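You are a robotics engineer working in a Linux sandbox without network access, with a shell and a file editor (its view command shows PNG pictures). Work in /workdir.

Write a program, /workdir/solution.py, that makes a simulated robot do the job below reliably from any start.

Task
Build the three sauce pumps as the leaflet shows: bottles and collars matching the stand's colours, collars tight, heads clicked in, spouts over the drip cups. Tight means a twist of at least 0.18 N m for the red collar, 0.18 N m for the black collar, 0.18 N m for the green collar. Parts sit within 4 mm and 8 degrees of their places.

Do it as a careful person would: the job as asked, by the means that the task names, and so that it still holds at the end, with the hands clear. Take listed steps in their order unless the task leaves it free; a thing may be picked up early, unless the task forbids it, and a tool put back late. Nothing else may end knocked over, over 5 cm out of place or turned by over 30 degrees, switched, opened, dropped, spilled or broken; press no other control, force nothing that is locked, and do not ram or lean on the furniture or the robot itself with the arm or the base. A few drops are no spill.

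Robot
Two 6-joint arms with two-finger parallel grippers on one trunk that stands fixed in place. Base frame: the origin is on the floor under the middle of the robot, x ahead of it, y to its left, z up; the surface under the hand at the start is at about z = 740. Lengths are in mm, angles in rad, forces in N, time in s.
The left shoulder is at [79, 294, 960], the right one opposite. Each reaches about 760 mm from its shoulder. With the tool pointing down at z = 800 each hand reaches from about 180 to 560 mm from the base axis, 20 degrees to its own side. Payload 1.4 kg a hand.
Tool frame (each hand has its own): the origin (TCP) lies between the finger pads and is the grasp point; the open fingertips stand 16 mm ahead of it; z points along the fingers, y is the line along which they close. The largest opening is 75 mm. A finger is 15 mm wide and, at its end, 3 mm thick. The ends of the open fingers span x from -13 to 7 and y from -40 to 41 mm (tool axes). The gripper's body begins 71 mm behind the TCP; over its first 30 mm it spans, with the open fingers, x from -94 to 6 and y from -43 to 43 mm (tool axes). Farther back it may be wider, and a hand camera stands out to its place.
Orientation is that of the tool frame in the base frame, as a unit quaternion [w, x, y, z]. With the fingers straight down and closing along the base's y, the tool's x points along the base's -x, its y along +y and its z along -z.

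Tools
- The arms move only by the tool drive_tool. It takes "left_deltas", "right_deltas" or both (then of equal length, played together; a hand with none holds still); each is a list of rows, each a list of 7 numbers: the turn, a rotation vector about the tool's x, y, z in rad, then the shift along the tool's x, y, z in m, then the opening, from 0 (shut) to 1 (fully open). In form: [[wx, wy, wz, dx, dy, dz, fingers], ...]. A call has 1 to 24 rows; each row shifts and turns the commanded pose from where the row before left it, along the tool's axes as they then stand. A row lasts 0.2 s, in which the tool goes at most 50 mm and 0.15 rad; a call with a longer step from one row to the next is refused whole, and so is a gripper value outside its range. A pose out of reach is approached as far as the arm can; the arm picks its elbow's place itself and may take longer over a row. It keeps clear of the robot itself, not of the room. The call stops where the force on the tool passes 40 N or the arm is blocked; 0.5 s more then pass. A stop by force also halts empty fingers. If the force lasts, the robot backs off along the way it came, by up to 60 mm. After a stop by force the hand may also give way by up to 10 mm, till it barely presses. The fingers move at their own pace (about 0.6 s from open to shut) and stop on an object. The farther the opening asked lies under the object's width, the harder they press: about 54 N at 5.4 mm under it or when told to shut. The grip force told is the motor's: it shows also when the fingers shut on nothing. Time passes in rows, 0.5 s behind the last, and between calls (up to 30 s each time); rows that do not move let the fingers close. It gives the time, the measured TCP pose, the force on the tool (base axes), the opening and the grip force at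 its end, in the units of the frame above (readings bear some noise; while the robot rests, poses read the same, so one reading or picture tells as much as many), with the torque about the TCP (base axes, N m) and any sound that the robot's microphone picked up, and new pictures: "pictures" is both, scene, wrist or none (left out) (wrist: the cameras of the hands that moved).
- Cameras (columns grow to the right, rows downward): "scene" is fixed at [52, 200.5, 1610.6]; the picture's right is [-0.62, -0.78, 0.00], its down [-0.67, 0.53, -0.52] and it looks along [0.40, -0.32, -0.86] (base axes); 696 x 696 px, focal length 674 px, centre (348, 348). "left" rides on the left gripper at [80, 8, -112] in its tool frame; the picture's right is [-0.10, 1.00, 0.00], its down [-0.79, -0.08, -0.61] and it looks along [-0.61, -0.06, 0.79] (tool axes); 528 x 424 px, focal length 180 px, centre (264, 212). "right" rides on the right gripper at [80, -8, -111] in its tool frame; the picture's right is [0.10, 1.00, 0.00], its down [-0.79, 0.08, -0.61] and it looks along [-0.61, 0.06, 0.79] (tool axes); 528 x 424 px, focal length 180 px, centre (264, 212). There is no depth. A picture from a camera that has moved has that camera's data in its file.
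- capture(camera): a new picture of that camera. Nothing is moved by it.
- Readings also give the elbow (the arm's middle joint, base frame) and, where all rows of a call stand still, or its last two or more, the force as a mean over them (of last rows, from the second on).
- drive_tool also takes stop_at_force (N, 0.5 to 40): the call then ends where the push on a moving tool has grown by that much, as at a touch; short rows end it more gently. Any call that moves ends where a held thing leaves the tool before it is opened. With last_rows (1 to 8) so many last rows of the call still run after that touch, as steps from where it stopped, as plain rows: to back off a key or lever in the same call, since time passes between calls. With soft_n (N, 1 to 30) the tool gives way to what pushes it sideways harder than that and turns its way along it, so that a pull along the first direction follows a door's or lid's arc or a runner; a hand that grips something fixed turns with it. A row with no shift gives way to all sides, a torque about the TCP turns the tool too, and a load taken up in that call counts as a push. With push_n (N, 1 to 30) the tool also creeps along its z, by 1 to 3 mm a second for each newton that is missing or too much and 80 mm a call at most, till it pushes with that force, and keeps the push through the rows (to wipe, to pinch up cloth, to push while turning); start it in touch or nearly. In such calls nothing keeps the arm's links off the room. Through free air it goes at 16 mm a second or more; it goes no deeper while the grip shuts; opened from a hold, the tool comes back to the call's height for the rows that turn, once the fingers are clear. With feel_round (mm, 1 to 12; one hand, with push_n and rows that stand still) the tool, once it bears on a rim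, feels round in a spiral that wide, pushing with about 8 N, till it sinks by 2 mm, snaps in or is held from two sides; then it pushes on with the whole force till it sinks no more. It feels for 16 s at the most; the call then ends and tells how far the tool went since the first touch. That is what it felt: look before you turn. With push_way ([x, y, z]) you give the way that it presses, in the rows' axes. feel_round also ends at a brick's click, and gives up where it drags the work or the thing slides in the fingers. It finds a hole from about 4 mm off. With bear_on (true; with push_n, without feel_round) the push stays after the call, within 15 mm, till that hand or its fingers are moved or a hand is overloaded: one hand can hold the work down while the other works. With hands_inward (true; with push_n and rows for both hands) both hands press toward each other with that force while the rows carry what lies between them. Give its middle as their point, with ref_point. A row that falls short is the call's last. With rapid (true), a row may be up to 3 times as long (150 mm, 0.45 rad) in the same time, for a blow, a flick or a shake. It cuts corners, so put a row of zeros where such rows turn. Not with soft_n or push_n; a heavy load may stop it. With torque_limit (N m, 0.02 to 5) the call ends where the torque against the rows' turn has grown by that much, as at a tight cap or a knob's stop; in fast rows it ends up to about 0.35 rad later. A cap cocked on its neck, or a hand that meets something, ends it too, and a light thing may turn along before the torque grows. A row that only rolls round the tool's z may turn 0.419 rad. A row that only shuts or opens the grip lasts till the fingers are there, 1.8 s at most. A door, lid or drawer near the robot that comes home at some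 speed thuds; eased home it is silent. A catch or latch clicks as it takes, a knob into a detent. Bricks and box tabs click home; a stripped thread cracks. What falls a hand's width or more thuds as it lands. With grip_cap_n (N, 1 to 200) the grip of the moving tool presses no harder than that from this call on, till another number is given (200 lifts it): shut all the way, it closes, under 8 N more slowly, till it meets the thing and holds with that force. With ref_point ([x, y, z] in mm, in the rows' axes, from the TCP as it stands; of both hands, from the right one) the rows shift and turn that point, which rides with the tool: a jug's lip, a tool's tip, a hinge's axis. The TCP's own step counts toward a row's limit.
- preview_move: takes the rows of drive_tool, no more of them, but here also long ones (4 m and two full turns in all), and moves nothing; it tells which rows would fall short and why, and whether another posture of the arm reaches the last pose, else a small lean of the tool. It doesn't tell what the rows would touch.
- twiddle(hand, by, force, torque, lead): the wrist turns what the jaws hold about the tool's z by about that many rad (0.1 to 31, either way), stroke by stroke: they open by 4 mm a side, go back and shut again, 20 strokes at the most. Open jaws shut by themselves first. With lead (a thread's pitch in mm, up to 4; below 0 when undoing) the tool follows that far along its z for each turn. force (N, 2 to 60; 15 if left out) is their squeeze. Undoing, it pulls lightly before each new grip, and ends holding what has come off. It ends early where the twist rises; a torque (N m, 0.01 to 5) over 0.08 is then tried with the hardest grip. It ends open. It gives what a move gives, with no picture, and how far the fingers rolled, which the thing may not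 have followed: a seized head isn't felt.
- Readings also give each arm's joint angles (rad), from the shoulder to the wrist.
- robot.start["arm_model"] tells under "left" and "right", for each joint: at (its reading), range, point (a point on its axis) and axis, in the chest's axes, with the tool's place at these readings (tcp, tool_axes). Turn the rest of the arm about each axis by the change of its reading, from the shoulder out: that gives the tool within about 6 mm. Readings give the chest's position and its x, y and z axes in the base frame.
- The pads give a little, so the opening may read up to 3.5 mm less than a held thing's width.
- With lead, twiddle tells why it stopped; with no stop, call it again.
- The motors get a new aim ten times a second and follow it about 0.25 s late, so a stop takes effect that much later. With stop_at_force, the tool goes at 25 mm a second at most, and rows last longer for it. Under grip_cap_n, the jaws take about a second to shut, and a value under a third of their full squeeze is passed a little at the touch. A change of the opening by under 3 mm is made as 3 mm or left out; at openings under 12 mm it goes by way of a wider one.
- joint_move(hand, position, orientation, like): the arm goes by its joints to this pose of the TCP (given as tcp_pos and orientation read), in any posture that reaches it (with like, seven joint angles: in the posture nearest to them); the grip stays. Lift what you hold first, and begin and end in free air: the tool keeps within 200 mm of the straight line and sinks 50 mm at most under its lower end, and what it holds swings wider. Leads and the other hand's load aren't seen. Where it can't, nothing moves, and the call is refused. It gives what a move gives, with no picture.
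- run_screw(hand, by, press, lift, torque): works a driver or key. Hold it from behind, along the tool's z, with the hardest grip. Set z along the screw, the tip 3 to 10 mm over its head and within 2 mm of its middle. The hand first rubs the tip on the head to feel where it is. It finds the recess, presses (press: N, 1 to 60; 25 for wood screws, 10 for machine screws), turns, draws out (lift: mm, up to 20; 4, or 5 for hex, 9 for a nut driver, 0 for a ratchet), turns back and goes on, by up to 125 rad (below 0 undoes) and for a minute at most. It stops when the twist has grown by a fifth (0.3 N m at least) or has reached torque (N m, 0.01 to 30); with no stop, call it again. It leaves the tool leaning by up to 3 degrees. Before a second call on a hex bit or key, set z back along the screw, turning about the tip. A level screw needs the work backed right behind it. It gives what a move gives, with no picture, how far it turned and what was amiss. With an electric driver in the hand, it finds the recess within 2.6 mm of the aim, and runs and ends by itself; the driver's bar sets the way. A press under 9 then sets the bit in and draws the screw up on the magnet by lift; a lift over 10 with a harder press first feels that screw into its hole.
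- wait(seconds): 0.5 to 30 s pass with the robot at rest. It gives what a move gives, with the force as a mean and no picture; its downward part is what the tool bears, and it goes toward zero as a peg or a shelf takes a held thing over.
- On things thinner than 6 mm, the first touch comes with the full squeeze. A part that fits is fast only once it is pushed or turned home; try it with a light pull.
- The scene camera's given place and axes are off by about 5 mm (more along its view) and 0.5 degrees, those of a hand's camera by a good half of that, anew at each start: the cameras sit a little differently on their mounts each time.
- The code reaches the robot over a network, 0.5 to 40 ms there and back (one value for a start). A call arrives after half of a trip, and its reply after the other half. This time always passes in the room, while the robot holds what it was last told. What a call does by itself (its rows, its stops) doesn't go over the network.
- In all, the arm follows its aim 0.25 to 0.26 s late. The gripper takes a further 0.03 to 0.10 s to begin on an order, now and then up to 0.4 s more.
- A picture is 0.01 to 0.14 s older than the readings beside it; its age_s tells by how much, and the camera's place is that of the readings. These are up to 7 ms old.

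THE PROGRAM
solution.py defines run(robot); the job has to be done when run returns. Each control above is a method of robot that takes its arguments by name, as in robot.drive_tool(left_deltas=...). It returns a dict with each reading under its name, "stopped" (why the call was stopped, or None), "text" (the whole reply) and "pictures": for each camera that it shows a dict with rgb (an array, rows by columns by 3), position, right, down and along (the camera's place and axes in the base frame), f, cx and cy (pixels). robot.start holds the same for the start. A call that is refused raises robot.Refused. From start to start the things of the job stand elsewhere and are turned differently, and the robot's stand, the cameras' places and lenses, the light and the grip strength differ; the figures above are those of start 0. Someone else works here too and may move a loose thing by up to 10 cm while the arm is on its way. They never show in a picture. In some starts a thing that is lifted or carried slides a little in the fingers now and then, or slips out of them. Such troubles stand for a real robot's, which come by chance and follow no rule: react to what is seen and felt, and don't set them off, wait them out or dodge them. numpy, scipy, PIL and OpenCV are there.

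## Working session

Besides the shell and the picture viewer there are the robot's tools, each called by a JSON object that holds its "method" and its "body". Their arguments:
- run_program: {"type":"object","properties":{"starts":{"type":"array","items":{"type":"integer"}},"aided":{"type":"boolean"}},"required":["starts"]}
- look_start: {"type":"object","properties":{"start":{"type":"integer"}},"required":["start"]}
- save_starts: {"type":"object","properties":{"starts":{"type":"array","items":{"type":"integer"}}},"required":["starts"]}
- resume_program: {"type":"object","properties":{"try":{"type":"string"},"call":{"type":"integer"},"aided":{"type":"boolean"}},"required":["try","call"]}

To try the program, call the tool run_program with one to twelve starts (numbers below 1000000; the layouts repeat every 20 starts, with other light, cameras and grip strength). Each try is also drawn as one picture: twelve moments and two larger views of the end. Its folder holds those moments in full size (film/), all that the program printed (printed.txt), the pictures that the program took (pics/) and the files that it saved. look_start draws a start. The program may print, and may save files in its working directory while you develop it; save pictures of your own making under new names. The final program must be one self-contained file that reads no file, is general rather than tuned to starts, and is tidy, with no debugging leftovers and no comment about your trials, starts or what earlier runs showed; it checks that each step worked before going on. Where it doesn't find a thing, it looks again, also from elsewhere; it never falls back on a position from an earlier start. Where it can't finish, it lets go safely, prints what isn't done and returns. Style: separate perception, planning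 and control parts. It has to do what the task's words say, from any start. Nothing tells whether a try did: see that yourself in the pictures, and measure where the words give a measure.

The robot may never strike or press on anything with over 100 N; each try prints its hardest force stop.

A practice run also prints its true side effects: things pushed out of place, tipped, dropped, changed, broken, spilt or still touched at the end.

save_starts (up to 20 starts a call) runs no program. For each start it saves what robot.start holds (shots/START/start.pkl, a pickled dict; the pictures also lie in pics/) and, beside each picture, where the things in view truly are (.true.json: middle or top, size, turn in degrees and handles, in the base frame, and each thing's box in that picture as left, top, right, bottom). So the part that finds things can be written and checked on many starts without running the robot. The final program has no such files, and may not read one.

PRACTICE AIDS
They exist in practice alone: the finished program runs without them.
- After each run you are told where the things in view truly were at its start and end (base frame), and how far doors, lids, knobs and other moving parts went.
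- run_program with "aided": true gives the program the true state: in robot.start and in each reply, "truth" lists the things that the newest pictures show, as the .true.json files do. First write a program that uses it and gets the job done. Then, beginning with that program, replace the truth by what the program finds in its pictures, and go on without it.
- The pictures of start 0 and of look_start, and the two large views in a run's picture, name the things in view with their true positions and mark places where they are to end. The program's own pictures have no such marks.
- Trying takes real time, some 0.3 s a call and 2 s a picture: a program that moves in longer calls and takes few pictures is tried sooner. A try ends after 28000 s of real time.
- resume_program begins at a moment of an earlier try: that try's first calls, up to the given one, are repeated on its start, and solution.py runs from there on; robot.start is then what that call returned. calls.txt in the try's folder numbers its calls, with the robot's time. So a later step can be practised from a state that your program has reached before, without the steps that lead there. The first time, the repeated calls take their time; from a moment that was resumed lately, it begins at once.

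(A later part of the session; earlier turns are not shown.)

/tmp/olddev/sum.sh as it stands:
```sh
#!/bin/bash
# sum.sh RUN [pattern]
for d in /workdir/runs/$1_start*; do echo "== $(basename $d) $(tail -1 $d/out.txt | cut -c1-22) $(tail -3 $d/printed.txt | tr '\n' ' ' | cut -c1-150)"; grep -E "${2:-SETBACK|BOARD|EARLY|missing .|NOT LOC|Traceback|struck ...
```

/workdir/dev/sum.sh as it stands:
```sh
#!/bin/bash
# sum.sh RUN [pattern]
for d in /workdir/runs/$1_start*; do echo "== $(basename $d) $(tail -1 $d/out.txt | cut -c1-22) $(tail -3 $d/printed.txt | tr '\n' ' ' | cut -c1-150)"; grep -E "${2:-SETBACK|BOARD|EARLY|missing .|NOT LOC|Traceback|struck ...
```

View /workdir/runs/046_start123/film.png

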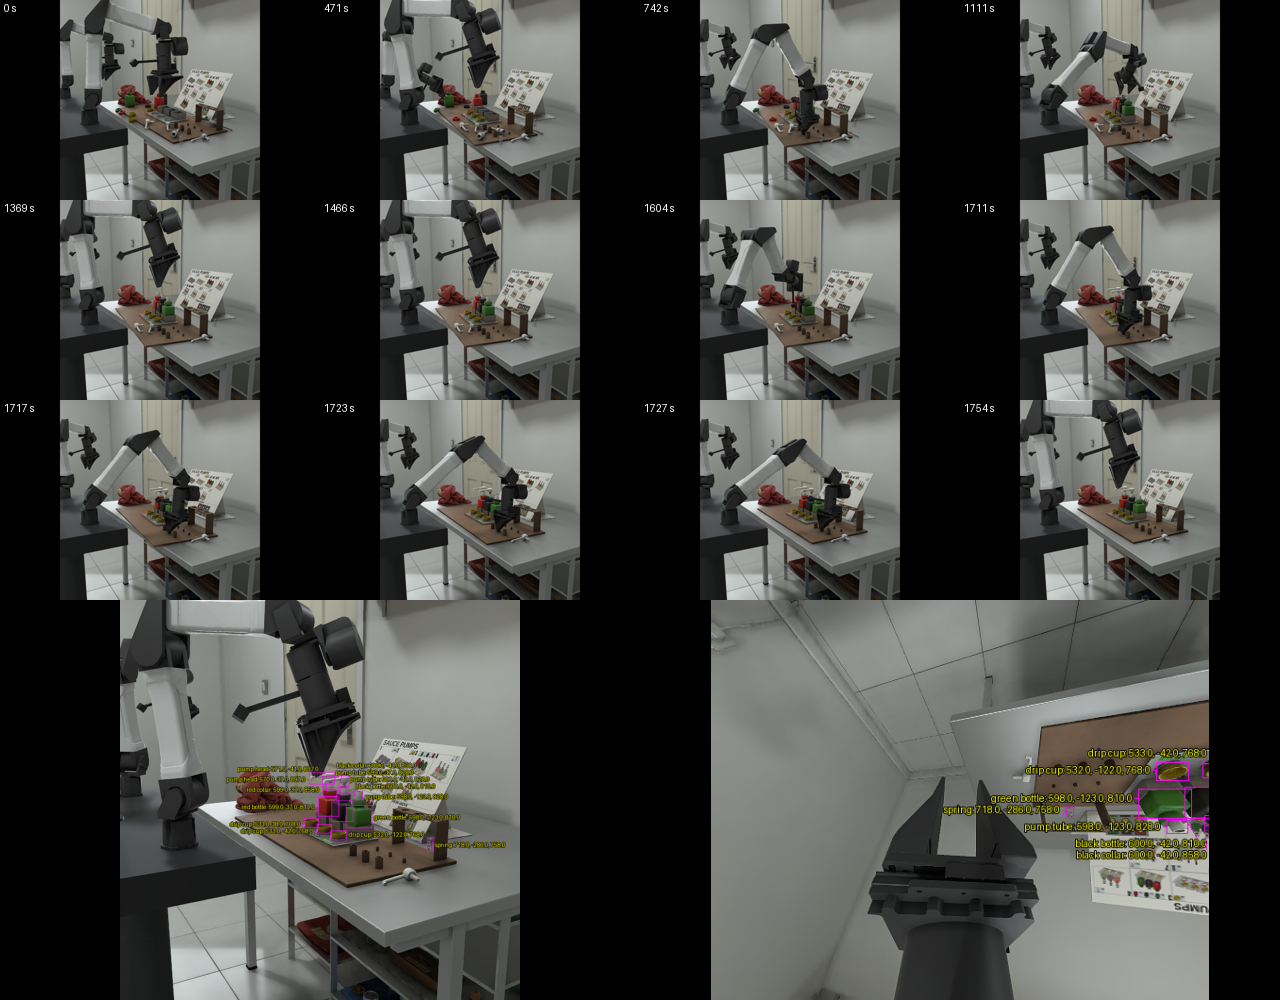

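```bash
cd /workdir; dev/sum.sh 046 'SETBACK|struck|dead end|missing .' 110 | grep -v "not clicked in" | grep -v "no spring can" | cut -c1-120
```

```text
== 046_start120 [1147  1398s cpu 158]  All three pumps are built. 
72 SETBACK the way to the spring is blocked [ 181.63 -134.23 -3.4 ]
982 SETBACK the spring does not sit right [ 55.68 -80.56 131.9 ]
== 046_start121 [ 952  1148s cpu 119]  All three pumps are built. 
== 046_start123 [1317  1754s cpu 224]  Not done: the spring of the green pump. Not done: the head of the green pump. 
219 SETBACK the fingers have missed the tube [ 242.85 -120.47 16.75]
458 SETBACK the black bottle does not go in None
606 SETBACK the tube is not where it was [ 268.5 -262.11 8.86]
== 046_start125 [1240  1587s cpu 213]  All three pumps are built. 
362 SETBACK the tube does not sit right [55.45 -0.42 78.22]
376 struck out tube [55.45 -0.42 78.22]
376 SEARCHED [55.45 -0.42 78.22] missing tube
888 SETBACK the spring does not go in None
952 SETBACK the spring is not where it was [-112.09 287.35 18.15]
1033 SETBACK the spring does not sit right [ 55.58 -80.96 131.9 ]
== 046_start127 [1228  1493s cpu 165]  All three pumps are built. 
106 SETBACK the drip cup does not sit right [ -9.09 -81.92 19.99]
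175 SETBACK the drip cup is not where it was [-106.8 113.17 9.74]
1143 SETBACK the head does not go in None
== 046_start128 [1137  1409s cpu 161]  All three pumps are built. 
966 SETBACK the head does not go in None
== 046_start129 [1620  2053s cpu 309]  All three pumps are built. 
109 SURVEY missing black bottle
150 SETBACK the drip cup is not where it was [ 78.35 196.11 9.38]
180 SEARCHED [ 78.35 196.11 9.38] missing black bottle drip cup
218 SETBACK the drip cup does not sit right [-14.11 1.71 20.58]
231 SEARCHED [-14.11 1.71 20.58] missing black bottle drip cup
273 SETBACK the drip cup is not where it was [-131.88 36.22 10.85]
301 SEARCHED [-131.88 36.22 10.85] missing black bottle drip cup
368 SETBACK the drip cup does not sit right [-9.18 85.33 20.42]
397 SEARCHED [-9.18 85.33 20.42] missing black bottle
460 SETBACK the drip cup is not where it was [ 79.78 191.02 15.79]
477 SEARCHED [ 79.78 191.02 15.79] missing black bottle
610 SETBACK the green bottle does not go in None
819 SETBACK out of reach None
1045 SETBACK the black collar is not where it was [-127.97 226.72 8.2 ]
1485 SETBACK the head does not go in None
== 046_start131 [1064  1383s cpu 184]  All three pumps are built. 
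== 046_start136 [1334  1506s cpu 151]  All three pumps are built. 
133 SETBACK the drip cup does not sit right [-12.46 0.47 19.74]
827 SETBACK the spring does not go in None
913 SETBACK the spring does not go in None
1000 SETBACK the spring does not go in None
1116 SETBACK the spring does not go in None
== 046_start137 [1401  2038s cpu 340]  All three pumps are built. 
55 SURVEY leaflet [193.48 -0.3 -9.45] missing tube spring
70 SURVEY missing tube
375 SETBACK the tube is not where it was [-202.35 459.7 1.8 ]
392 SEARCHED [-202.35 459.7 1.8 ] missing tube
425 SEARCHED None missing tube
425 SETBACK no tube is to be seen None
459 SEARCHED None missing tube
459 SETBACK no tube is to be seen None
494 SEARCHED None missing tube
494 SETBACK no tube is to be seen None
530 SEARCHED None missing tube
530 SETBACK no tube is to be seen None
609 SETBACK the tube is not where it was [323.39 268.17 50.06]
623 SEARCHED [323.39 268.17 50.06] missing tube
656 struck out head [ 151.29 -357.79 5.38]
== 046_start138 [1276  1615s cpu 189]  All three pumps are built. 
122 SETBACK the way to the spring is blocked [178.27 -18.01 2.33]
216 SETBACK the drip cup does not sit right [-10.03 -0.37 19.16]
317 SETBACK the green bottle is not where it was [160.28 292.46 52.37]
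943 SETBACK the spring does not go in None
1204 SETBACK the head has left the hand [-62.27 205.35 184.1 ]
1204 drive_tool {} |  heard: thud stopped in row 8 (right hand): the held thing left the tool; the commanded pose is now
== 046_start139 [ 939  1103s cpu 118]  All three pumps are built. 
```

```bash
cd /workdir && wc -l src/*.py && ls runs | tail -20
```

```text
   294 src/a_geometry.py
   325 src/b_models.py
   208 src/c_kinematics.py
   321 src/d_vision.py
   130 src/e_world.py
   367 src/f_detect.py
   250 src/f_track.py
   240 src/g_paths.py
   488 src/h_grasps.py
   144 src/i_plans.py
   184 src/j_control.py
   134 src/k_looking.py
   353 src/l_skills.py
   209 src/m_job.py
  3647 total
045_start86
045_start88
045_start90
045_start92
045_start93
045_start94
045_start95
045_start97
046_start120
046_start121
046_start123
046_start125
046_start127
046_start128
046_start129
046_start131
046_start136
046_start137
046_start138
046_start139
```

```bash
cd /workdir && cat src/m_job.py
```

```text
from l_skills import *

# ======================================================================================================================
# The job
# ======================================================================================================================

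MOST_SETBACKS, FARTHEST_TOW = 7, 110.0


def lies_far_back(part):
    """Whether a part is behind the rack or behind the board."""
    return part.middle[0] > (RACK_X + 10 if part.middle[1] < -80 else BOARD_HALF[0] - 10)


class Job:
    def __init__(self, robot):
        first = robot.start["pictures"]["scene"]
        self.world = World(find_board(View(first, picture_pose(first))))
        self.control = Controller(robot, self.world)
        self.lookout = Lookout(self.control, np.random.default_rng(0))
        self.hands = Hands(self.lookout)
        self.setbacks = Counter()

    def undone(self):
        """The name and the pump of each part that is not done, in the leaflet's order."""
        parts = {task: self.world.seated(*task) for task in itertools.product(FITTINGS, STATION_Y)}
        return [task for task, part in parts.items() if part is None or not is_done(part)]

    def next_task(self):
        """Within a step, the pump that is farthest from the parts comes first, and one that gave trouble last."""
        undone = self.undone()
        given_up = {colour for name, colour in undone if self.setbacks[name, colour] >= MOST_SETBACKS}
        tasks = [task for task in undone if task[1] not in given_up]
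        tasks = [task for task in tasks if task[0] == tasks[0][0]]
        side = sum(np.sign(part.middle[1]) for part in self.world.loose() if tasks and part.kind.name == tasks[0][0])
        return min(tasks, key=lambda task: (self.setbacks[task] // 2, side * STATION_Y[task[1]]), default=None)

    def choose(self, name, colour):
        """A router for the part that is best put in next."""
        def suits(part):
            return part.kind.name == name and part.kind.colour in ("", colour) and part.station is None

        def router_for(part, ignoring=()):
            return self.hands.router(part, berths_in_pump(self.world, part, colour), ignoring)

        for part in [arm.held for arm in self.world.arms if arm.held]:
            if suits(part) and self.setbacks[name, colour] % 2:
                return router_for(part)
        self.empty_hands()
        if not any(map(suits, self.world.parts)):
            self.lookout.search()
        parts = sorted(filter(suits, self.world.parts), key=lambda part: part.middle[0] - 3 * part.middle[2])
        if not parts:
            self.world.doubted.clear()
            raise Setback(f"no {name} is to be seen")
        return self.easiest(parts, router_for, self.setbacks[name, colour])

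    def easiest(self, parts, router_for, setbacks):
        """The router for one of these parts. If all are hard to get at, what is in the way of one is moved first."""
        plans = []
        for router in map(router_for, parts):
            plans.append((router.plan_taking()[0], router))
            if plans[-1][0] < REGRASP_COST:
                break
        cost, router = min(plans, key=lambda plan: plan[0])
        if cost < AWKWARD_COST + 12 - 4 * setbacks:
            return router
        for part, other in itertools.product(parts, self.world.loose()):
            if other is not part and other.distance(apply(part.pose, part.skin), 70).min() < 70:
                if router_for(part, [other]).plan_taking()[0] < min(cost - 4, AWKWARD_COST + 4):
                    self.hands.set_aside(other, part.middle)
                    return router_for(part)
        for part in filter(lies_far_back, parts):
            if self.world.board_shift() < FARTHEST_TOW - 20:
                self.draw_board_near(part)
                return router_for(part)
        if cost < NO_WAY:
            return router
        if setbacks % 2:
            self.world.forget(parts[0])
        raise Setback(f"no {parts[0].kind} can be taken", parts[0].middle)

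    def draw_board_near(self, part):
        """Slides the board toward the robot, till what is on it no longer keeps the hand from a part on the table."""
        for other in self.world.loose():
            if other.middle[1] < 250 and apply(other.pose, other.kind.corners)[:, 0].min() < -BOARD_HALF[0]:
                self.hands.set_aside(other)
        self.hands.tow_board(-FARTHEST_TOW * EX, lambda: self.hands.router(part).cost_of_taking() < 4.5)

    def put_board_back(self):
        if self.world.board_shift() > 6 and self.setbacks["board"] < 4 and not any(arm.held for arm in self.world.arms):
            self.setbacks["board"] += 1
            self.attempt(self.hands.tow_board, np.zeros(3))

    def make_way(self):
        """Picks up early, and sets aside, each part that the pumps would put out of reach once they stand."""
        foreseen = [Part(kind, upright((POCKET_X, y, FITTINGS[kind.name].seat)))
                    for y in STATION_Y.values() for kind in (BOTTLES["red"], TUBE)]

        def shut_in(part):
            return (part.kind.name not in ("drip cup", "bottle") and abs(part.middle[1]) < 195 and part.middle[0] > 0
                    and self.hands.router(part, foreseen=foreseen).cost_of_taking() > 5)

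        def router_for(part, ignoring=()):
            return self.hands.router(part, ignoring=ignoring).aim_at_free_places()

        def fetch(part, setbacks):
            self.hands.put_down(self.hands.carry(self.easiest([part], router_for, setbacks)))

        for setbacks in range(3):
            parts = sorted(self.world.loose(), key=lambda part: part.middle[0])
            if all([self.attempt(self.empty_hands) and self.attempt(fetch, part, setbacks)
                    for part in parts if part in self.world.parts and shut_in(part)]):
                break

    def empty_hands(self):
        """Sets aside what the hands hold. What cannot be carried anywhere is put down where it is."""
        for arm in self.world.arms:
            for _ in range(3):
                if arm.held:
                    self.attempt(self.hands.set_aside, arm.held)
            if arm.held:
                self.hands.lower_and_let_go(arm)

    def level_cups(self):
        """A cup that lies askew on its ring turns in the fingers as they shut, so it is first put down on the flat."""
        for part in self.world.loose():
            if part.kind is CUP and ground(part.middle) == PLATE_Z:
                self.empty_hands()
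                self.hands.set_aside(part)

    def do(self, name, colour):
        part = self.world.seated(name, colour)
        P('TASK', name, colour, 'fasten' if part else 'place')  #dbg
        if part is None:
            if name == CUP.name:
                self.attempt(self.level_cups)
            self.hands.insert(self.hands.carry(self.choose(name, colour)), colour)
        else:
            self.empty_hands()
            (self.hands.click_in if part.kind is HEAD else self.hands.tighten)(part)

    def attempt(self, action, *arguments):
        """Tells whether an action came off, and recovers if not."""
        try:
            action(*arguments)
        except Setback as setback:
            self.recover(setback)
            return False
        return True

    def recover(self, setback):
        """Gets the hands clear and takes stock where the trouble was; a part that is lost meanwhile is looked for too."""
        for _ in range(3):
            P('SETBACK', setback, setback.place)  #dbg
            try:
                self.hands.come_free()
                if setback.place is not None and not any(arm.held for arm in self.world.arms):
                    self.lookout.search(setback.place)
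                return
            except Setback as further:
                setback = setback if further.place is None else further

    def build(self):
        while task := self.next_task():
            checkpoint(self, task)  #dbg
            if not self.attempt(self.do, *task):
                self.setbacks[task] += 1
            elif not any(map(lies_far_back, self.world.loose())):
                self.put_board_back()

    def audit(self):
        """Looks over the stand once more; what has got out of place counts as not done."""
        shown = [part for part in self.world.parts if part.station and part.kind in (CUP, HEAD)]
        if shown:
            views = self.lookout.look_around(np.array([part.middle for part in shown]), 2, (220, 290))
            above = self.lookout.look_from_above()
            for part in shown:
                if part in self.world.parts:
                    self.attempt(self.hands.confirm, part, best_views(views, part, 2) + [above])

    def finish(self):
        """Leaves nothing in the hands, and the hands clear."""
        any(self.attempt(self.empty_hands) for _ in range(3))
        for arm in self.world.arms:
            any(self.attempt(self.control.park, arm) for _ in range(3))

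    def run(self):
        self.lookout.survey()
        checkpoint(self, None)  #dbg
        self.make_way()
        self.complete()

    def complete(self):
        for _ in range(3):
            self.build()
            self.put_board_back()
            self.audit()
            if self.next_task() is None:
                break
        self.finish()
        for name, colour in self.undone():
            print(f"Not done: the {name} of the {colour} pump.")
        if not self.undone():
            print("All three pumps are built.")


def run(robot):
    Job(robot).run()
```

```bash
cd /workdir && cat src/l_skills.py
```

```text
from k_looking import *

# ======================================================================================================================
# Control: handling the parts
# ======================================================================================================================

GRIP_FORCE = {"drip cup": 12, "bottle": 45, "tube": 45, "collar": 45, "spring": 25, "head": 45}
TOWING_GRIP, TOWING_STEP = 45, 12.0
TIGHT_TWIST, BEAR_DOWN, CLICK_PUSHES = 0.3, 2.5, (17, 23, 30)


def shows_tight(twists):
    """Whether the last twists, read step by step, lie surely above what the task asks for."""
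    return twists[-1] >= 1.5 * TIGHT_TWIST or min(twists[-2:]) >= TIGHT_TWIST


class Hands:
    def __init__(self, lookout):
        self.lookout, self.control, self.world, self.random = lookout, lookout.control, lookout.world, lookout.random
        self.failed_grips = []

    def router(self, part, goals=(), ignoring=(), foreseen=()):
        return Router(self.world, part, goals, self.random, self.failed_grips, ignoring, foreseen)

    def holder(self, part):
        return next((arm for arm in self.world.arms if arm.held is part), None)

    def _find_again(self, arm, part, fit):
        """Gives up a part that a close look does not bear out. One that has been sought anew may show less clearly."""
        sought = any(norm(part.middle - place) < 40 for place in self.world.doubted)
        if fit.count > 10 and fit.support < arm.clarity * (0.43 if sought else 0.6 if part.kind is SPRING else 0.75):
            self.world.forget(part)
            raise Setback(f"the {part.kind} is not where it was", part.middle)

    def _pinch(self, arm, name, width, force):
        self.control.shut(arm, force)
        P('  shut', arm.opening, width, self.control.reply[arm.name + '_grasp_force'])  #dbg
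        if not width - 4.5 < arm.opening < width + 2.5:
            raise Setback(f"the fingers have missed the {name}", arm.tool[:3, 3])

    def take(self, part, hold, earlier):
        """Lifts a part, or leaves it alone if a close look shows that the plan no longer suits it.

        That look is added to the earlier ones, and the more of them there are, the more leeway a plan has.
        """
        arm, control, world = hold.arm, self.control, self.world
        planned = Part(part.kind, hold.part_pose)
        part.pose, grip = planned.pose, inverse(planned.pose) @ hold.tool
        site, closing = apply(inverse(planned.pose), hold.site), hold.closing @ planned.pose[:3, :3]
        self.failed_grips.append(hold.tool)
        control.set_fingers(arm, hold.opening)
        control.go(arm, arm.readings_for(shift(hold.hand_way) @ hold.tool))
        views = [self.lookout.look_from_above(), self.lookout.look(arm, part)][::-1]
        self._find_again(arm, part, refit_resting(world, part, views + earlier, 4 * DEG, 2.5, lookalikes(part)))
        P('  truth', tell_truth(part))  #dbg
        before, now = self.router(part).hand_clearance(np.array([hold.tool, part.pose @ grip]), hold.opening)
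        P('  room', before, now)  #dbg
        if farthest_shift(planned, part.pose) > 5 + 7 * len(earlier) or now < min(before, 2) - 1 - len(earlier):
            earlier.append(views[0])
            self.failed_grips.pop()
            return
        control.settle(arm, shift(0.85 * hold.hand_way) @ part.pose @ grip, 2.0, 1)
        control.glide(arm, part.pose @ grip, 9)
        refit_resting(world, part, [self.lookout.look(arm, part)])
        P('  at grip', pose_step(arm.tool, part.pose @ grip) * D6, control.force(arm))  #dbg
        if gap_between(arm.tool, part.pose @ grip)[0] > 7 or control.force(arm) @ unit(hold.hand_way) > 18:
            raise Setback(f"the way to the {part.kind} is blocked", part.middle)
        control.settle(arm, part.pose @ grip, 1.5, 1)
        in_hand = inverse(arm.tool) @ part.pose
        in_hand = turned(in_hand, rot_between(in_hand[:3, :3] @ closing, EY), apply(in_hand, site))
        try:
            self._pinch(arm, part.kind, hold.width, GRIP_FORCE[part.kind.name])
        except Setback:
            world.forget(part)
            raise
        arm.held, arm.site, arm.held_width = part, site, arm.opening
        arm.in_hand = shift(-apply(in_hand, site)[1] * EY) @ in_hand
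        seen = refit_held(world, arm, self.lookout.look(arm))
        control.glide(arm, shift(hold.part_way) @ arm.tool)
        view = self.lookout.look(arm)
        if not notice_slip(world, arm, view) and not seen:
            refit_held(world, arm, view)
        self.failed_grips.pop()
        earlier.clear()

    def bring(self, hold):
        """Carries the held part to the upper end of the straight way to a berth; gives False if it slid on the way."""
        arm = hold.arm
        self.control.go(arm, arm.readings_for(shift(hold.part_way) @ hold.tool))
        return not notice_slip(self.world, arm, self.lookout.look(arm))

    def _let_go(self, hold):
        """Opens the hand, draws it back and gives views of what it has left."""
        arm, part = hold.arm, hold.arm.held
        self.control.press(arm, 1, 2)
        self.control.release(arm, hold.opening)
        self.control.glide(arm, shift(hold.hand_way) @ arm.tool)
        return [self.lookout.look_from_above(), self.lookout.look(arm, part)][::-1]

    def put_down(self, hold):
        arm, part = hold.arm, hold.arm.held
        self.control.settle(arm, shift(hold.part_way) @ hold.tool, 2.0, 1)
        self.control.glide(arm, shift(5 * EZ) @ hold.tool)
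        self.control.sink(arm, 11)
        views = self._let_go(hold)
        part.pose = laid_to_rest(part.kind, shift(-part.kind.hover(part.pose) * EZ) @ part.pose)
        self._find_again(arm, part, refit_resting(self.world, part, views, 6 * DEG, 4))

    def carry(self, router):
        """Brings the router's part above one of its goals, by way of other grips if need be; gives the hold there."""
        part, looks = router.part, []
        for _ in range(11):
            arm = self.holder(part)
            cost, holds = router.plan_leaving(arm) if arm else router.plan_taking()
            P('PLAN', 'leave' if arm else 'take', part.kind, part.middle, cost, *map(describe, holds))  #dbg
            if not holds:
                break
            if not arm:
                self.take(part, holds[0], looks)
            elif self.bring(holds[0]):
                if holds[0].berth in router.goals:
                    return holds[0]
                self.put_down(holds[0])
        raise Setback(f"no way for the {part.kind}")

    def set_aside(self, part, away_from=None):
        self.put_down(self.carry(self.router(part).aim_at_free_places(away_from)))

    def lower_and_let_go(self, arm):
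        part = arm.held
        self.control.sink(arm, arm.tool[2, 3] - TABLE_Z)
        self.control.press(arm, 1, 2)
        self.control.release(arm, arm.opening + 2 * FINGER_ROOM)
        raise Setback(f"the {part.kind} was put down short of its place", part.middle)

    def _sight(self, arm, stack, mouth):
        """Finds a pump's parts one by one, from where the held part does not hide them."""
        tool = plan_sighting(self.world, arm, self.lookout.last_view[arm], stack, mouth)
        if tool is not None:
            self.control.glide(arm, tool)
        view = self.lookout.look(arm, *stack)
        steer_by(self.world, arm, view, stack, mouth)
        for part in stack[::-1]:
            refit_seated(self.world, part, [view], (0.1, 0.7))
        snap(view, [arm.held, *stack], self.world.all_but(None), 'sight', mouth, 60, 5)  #dbg

    def _tip_offset(self, arm, colour):
        """Looks where the held part's tip is from its mouth."""
        part, name = arm.held, arm.held.kind.name
        stack, mouth = self.world.stack(name, colour), self.world.spot(name, colour, FITTINGS[name].mouth)
        view = self.lookout.glance(arm) if stack else self.lookout.look(arm)
        if stack:
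            steer_by(self.world, arm, view, stack, mouth)
        snap(view, [part, *stack], self.world.all_but(None), 'aim', mouth, 50, 6)  #dbg
        return apply(part.pose, on_axis(FITTINGS[name].tip)) - mouth, view

    def _aim(self, arm, colour, offset):
        """Steers the held part's tip to an offset from its mouth, by sight; gives the offset that it got to."""
        part, fitting = arm.held, FITTINGS[arm.held.kind.name]
        target = self.world.spot(part.kind.name, colour, fitting.mouth) + offset
        for gain in (1, 1, 0.7, 0.7):
            self.control.glide(arm, blend(arm.tool, tool_over(arm, on_axis(fitting.tip), target), gain))
            miss = self._tip_offset(arm, colour)[0] - offset
            P('  miss', miss, np.degrees(part.pose[:2, 2]))  #dbg
            if norm(miss[:2]) < 0.25 + 0.35 * fitting.play and angle_between(part.pose[:3, 2], EZ) < 1.5 * DEG:
                break
        return offset + miss

    def insert(self, hold, colour):
        """Puts the held part into its pump: it aims, feels whether the tip goes in, and aims anew if not."""
        arm, part, control, world = hold.arm, hold.arm.held, self.control, self.world
        fitting, stack = FITTINGS[part.kind.name], world.stack(part.kind.name, colour)
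        mouth, depth = world.spot(part.kind.name, colour, fitting.mouth), fitting.mouth - fitting.tip - hold.berth.pose[2, 3]

        def entered():
            return fitting.mouth - apply(part.pose, on_axis(fitting.tip))[2]

        if fitting.play < 1:
            self._sight(arm, stack, mouth)
        if fitting.tip:
            control.glide(arm, tool_over(arm, np.zeros(3), mouth + 7 * EZ))
        hunch = Hunch(mouth - apply(tool_over(arm, on_axis(fitting.tip), mouth), arm.mount[:3, 3]), fitting.play)
        for attempt in range(6):
            start = self._aim(arm, colour, hunch.aim() + (3.5 if attempt else 5) * EZ)
            control.sink(arm, 10 - entered())
            P('  ENTERED', entered(), 'of', depth, 'from', start @ axes_from(EZ, hunch.sight), tell_truth(part))  #dbg
            past_rim = entered() > 6.5
            if past_rim:
                control.sink(arm, depth + 3 - entered())
            if entered() > depth - max(5, depth / 4):
                break
            offset, view = self._tip_offset(arm, colour)
            P('  on rim at', offset @ axes_from(EZ, hunch.sight))  #dbg
            if not notice_slip(world, arm, view):
                hunch.rule_out(start, offset)
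                if attempt == 0 and not past_rim and part.kind is not HEAD:
                    hunch.feel_depth(offset)
            control.glide(arm, shift((6 + max(entered(), 0)) * EZ) @ arm.tool)
        else:
            self.failed_grips.append(hold.tool)
            control.glide(arm, shift(20 * EZ) @ arm.tool)
            self.set_aside(part)
            raise Setback(f"the {part.kind} does not go in")
        P('  DOWN', entered(), 'of', depth)  #dbg
        views = self._let_go(hold)
        part.station = colour
        self.confirm(part, views)

    def confirm(self, part, views):
        """Makes sure that a part sits in its pump, by more views if these leave a doubt."""
        if sits_right(self.world, part, views):
            return
        views = self.lookout.look_around(part.middle + 15 * STAR, 2, part.middle[2] + np.array([70, 150]))
        if not views or not sits_right(self.world, part, views):
            part.station, part.fast = None, False
            raise Setback(f"the {part.kind} does not sit right", part.middle)

    def _close_in(self, part, height, width, angle):
        """Brings open fingers about a seated part, so that they can turn it; gives the stroke."""
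        stroke = plan_stroke(self.world, part, apply(part.pose, on_axis(height)), width, angle)
        if stroke is None:
            raise Setback(f"no grip turns the {part.kind}")
        arm, centre = stroke.arm, apply(part.pose, on_axis(height))
        P('STROKE', arm.name, np.degrees([angle, stroke.angle, np.arccos(-stroke.grip[2, 2])]))  #dbg
        self.control.set_fingers(arm, stroke.opening)
        self.control.go(arm, arm.readings_for(shift(centre + stroke.hand_way) @ stroke.grip))
        self._track(arm, part, height, self.lookout.look(arm, part))
        self.control.glide(arm, shift(apply(part.pose, on_axis(height))) @ stroke.grip, 10)
        return stroke

    def _track(self, arm, part, height, view):
        stack = self.world.stack(part.kind.name, part.station)
        steer_by(self.world, arm, view, stack if part.kind is HEAD else [part, *stack], apply(part.pose, on_axis(height)))
        if part.kind is HEAD:
            part.pose = seat_of(self.world, part, part.station)
            refit_head(self.world, part, [view], 50 * DEG)
        snap(view, [part, *stack], self.world.all_but(None), 'track', part.middle)  #dbg

    def _grip_axis(self, part, height, width, stroke, force):
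        self._track(stroke.arm, part, height, self.lookout.glance(stroke.arm))
        self.control.settle(stroke.arm, shift(apply(part.pose, on_axis(height))) @ stroke.grip, 1.5, 1)
        try:
            self._pinch(stroke.arm, part.kind, width, force)
        except Setback:
            part.station = part.station if part.kind is not HEAD else None
            raise

    def _draw_back(self, part, stroke):
        self.control.glide(stroke.arm, shift(stroke.hand_way) @ stroke.arm.tool)
        self.confirm(part, [self.lookout.look(stroke.arm, part), self.lookout.look_from_above()])

    def tighten(self, collar):
        """Screws a collar down till the twist, less that of a stroke with open fingers, shows it tight."""
        control, height, width = self.control, COLLAR_HEIGHT / 2 + 1, 2 * COLLAR_RADIUS
        stroke = self._close_in(collar, height, width, -4 * np.pi)
        arm, count = stroke.arm, int(abs(stroke.angle) / (26 * DEG)) + 1
        idle, twists, swung = [], [0.0], abs(stroke.angle)
        for _ in range(count):
            control.swing(arm, collar.middle, stroke.angle / count)
            idle.append(control.twist(arm))
        for _ in range(int(8 * np.pi / abs(stroke.angle)) + 1):
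            control.swing(arm, collar.middle, swung)
            self._grip_axis(collar, height, width, stroke, GRIP_FORCE["collar"])
            swung = 0.0
            while swung < abs(stroke.angle) - 3 * DEG and not shows_tight(twists):
                step = min((10 if collar.pose[2, 3] < NEARLY_TIGHT_LEVEL else 30) * DEG, abs(stroke.angle) - swung)
                lead = THREAD_PITCH * step / (2 * np.pi)
                control.swing(arm, collar.middle, -step, -lead - BEAR_DOWN * (swung == 0))
                collar.pose[2, 3], swung = max(TIGHT_LEVEL, collar.pose[2, 3] - lead), swung + step
                twists.append(control.twist(arm) - np.median(idle))
            P('  twists', np.array(twists[-6:]) * 100, 'idle', np.array(idle) * 100, 'turned', (106 - collar.pose[2, 3]) * 120, 'off', arm.tool[:3, 3] - apply(collar.pose, on_axis(height)), control.force(arm), arm.opening)  #dbg
            collar.fast = shows_tight(twists)
            if collar.fast:
                control.swing(arm, collar.middle, 4 * DEG, BEAR_DOWN)
            control.release(arm, stroke.opening)
            if collar.fast:
                control.swing(arm, collar.middle, swung)
                return self._draw_back(collar, stroke)
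        raise Setback(f"the {collar.kind} does not get tight")

    def click_in(self, head):
        """Turns a head's spout over its cup, as far as one grip allows, and once it is there pushes the head home."""
        control, height, width = self.control, (STEM_HEIGHT + HEAD_HEIGHT) / 2 + 1, 2 * KNOB_RADIUS
        stroke = self._close_in(head, height, width, spout_miss(head))
        arm, swung, (low, high) = stroke.arm, 0.0, sorted((0, stroke.angle))
        self._grip_axis(head, height, width, stroke, GRIP_FORCE["head"])
        self._track(arm, head, height, self.lookout.glance(arm))
        for _ in range(3):
            angle, centre = np.clip(spout_miss(head), low - swung - 0.2, high - swung + 0.2), head.pose[:3, 3]
            P('  spout', np.degrees([spout_miss(head), angle]))  #dbg
            if abs(angle) < 1.5 * DEG:
                break
            control.swing(arm, centre, angle)
            head.pose, swung = turned(head.pose, rot(angle * EZ), centre), swung + angle
            self._track(arm, head, height, self.lookout.look(arm, head))
        if abs(spout_miss(head)) < 3.5 * DEG:
            self._push_home(arm, head)
        control.release(arm, stroke.opening)
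        self._draw_back(head, replace(stroke, hand_way=rot(swung * EZ) @ stroke.hand_way))
        if not is_done(head):
            raise Setback("the head is not clicked in with its spout over the cup")

    def _push_home(self, arm, head):
        for force in CLICK_PUSHES:
            before = arm.tool[2, 3]  #dbg
            self.control.press(arm, force, 8)
            P('  push', force, head.fast, before - arm.tool[2, 3], self.control.force(arm))  #dbg
            if head.fast:
                break
        self.control.press(arm, 1, 8)
        P('  relaxed', before - arm.tool[2, 3], self.control.force(arm))  #dbg

    def tow_board(self, offset, enough=lambda: False):
        """Slides the board by a peg or a socket, till that is at an offset from its first place or it is enough."""
        control, world = self.control, self.world

        def way_left(pin):
            return apply(world.first_place, pin + offset) - pin

        hold = plan_towing(world, way_left(np.array([0, HOLDER_YS[1], 0])))
        if hold is None:
            raise Setback("no grip slides the board")
        arm = hold.arm
        control.set_fingers(arm, hold.opening)
        control.go(arm, arm.readings_for(shift(hold.hand_way) @ hold.tool))
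        for share in (0.4, 0):
            self.lookout.look(arm)
            control.glide(arm, shift(share * hold.hand_way) @ hold.tool, 9)
        self._pinch(arm, "peg or socket", hold.width, TOWING_GRIP)
        course = unit(way_left(hold.site)) @ world.first_place[:3, :3]
        for _ in range(24):
            way, ahead = way_left(hold.site), world.first_place[:3, :3] @ course
            P('  tow', way, control.force(arm))  #dbg
            if way @ ahead < 2 or enough():
                break
            control.glide(arm, shift(0.5 * way - max(0.5 * way @ ahead - TOWING_STEP, 0) * ahead) @ arm.tool, 4)
            self.lookout.look_from_above()
        control.rest(arm, 10, soft_n=2)
        P('  eased', control.force(arm))  #dbg
        control.release(arm, hold.opening)
        control.glide(arm, shift(hold.hand_way) @ arm.tool)
        self.lookout.look_from_above()
        self.lookout.look(arm)
        P('  towed', pose_step(np.eye(4), world.first_place) * D6)  #dbg

    def come_free(self):
        """After a setback: opens an empty hand a little, and takes each hand up and away from what it may touch."""
        for arm in self.world.arms:
            if not arm.held and self.control.fingers[arm] == 0:
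                self.control.release(arm, arm.opening + 10)
            path = work_free(Space.of(self.world, arm), arm.q, 25)
            if len(path) > 1:
                self.control.follow(arm, path, CREEP_PACE)
```

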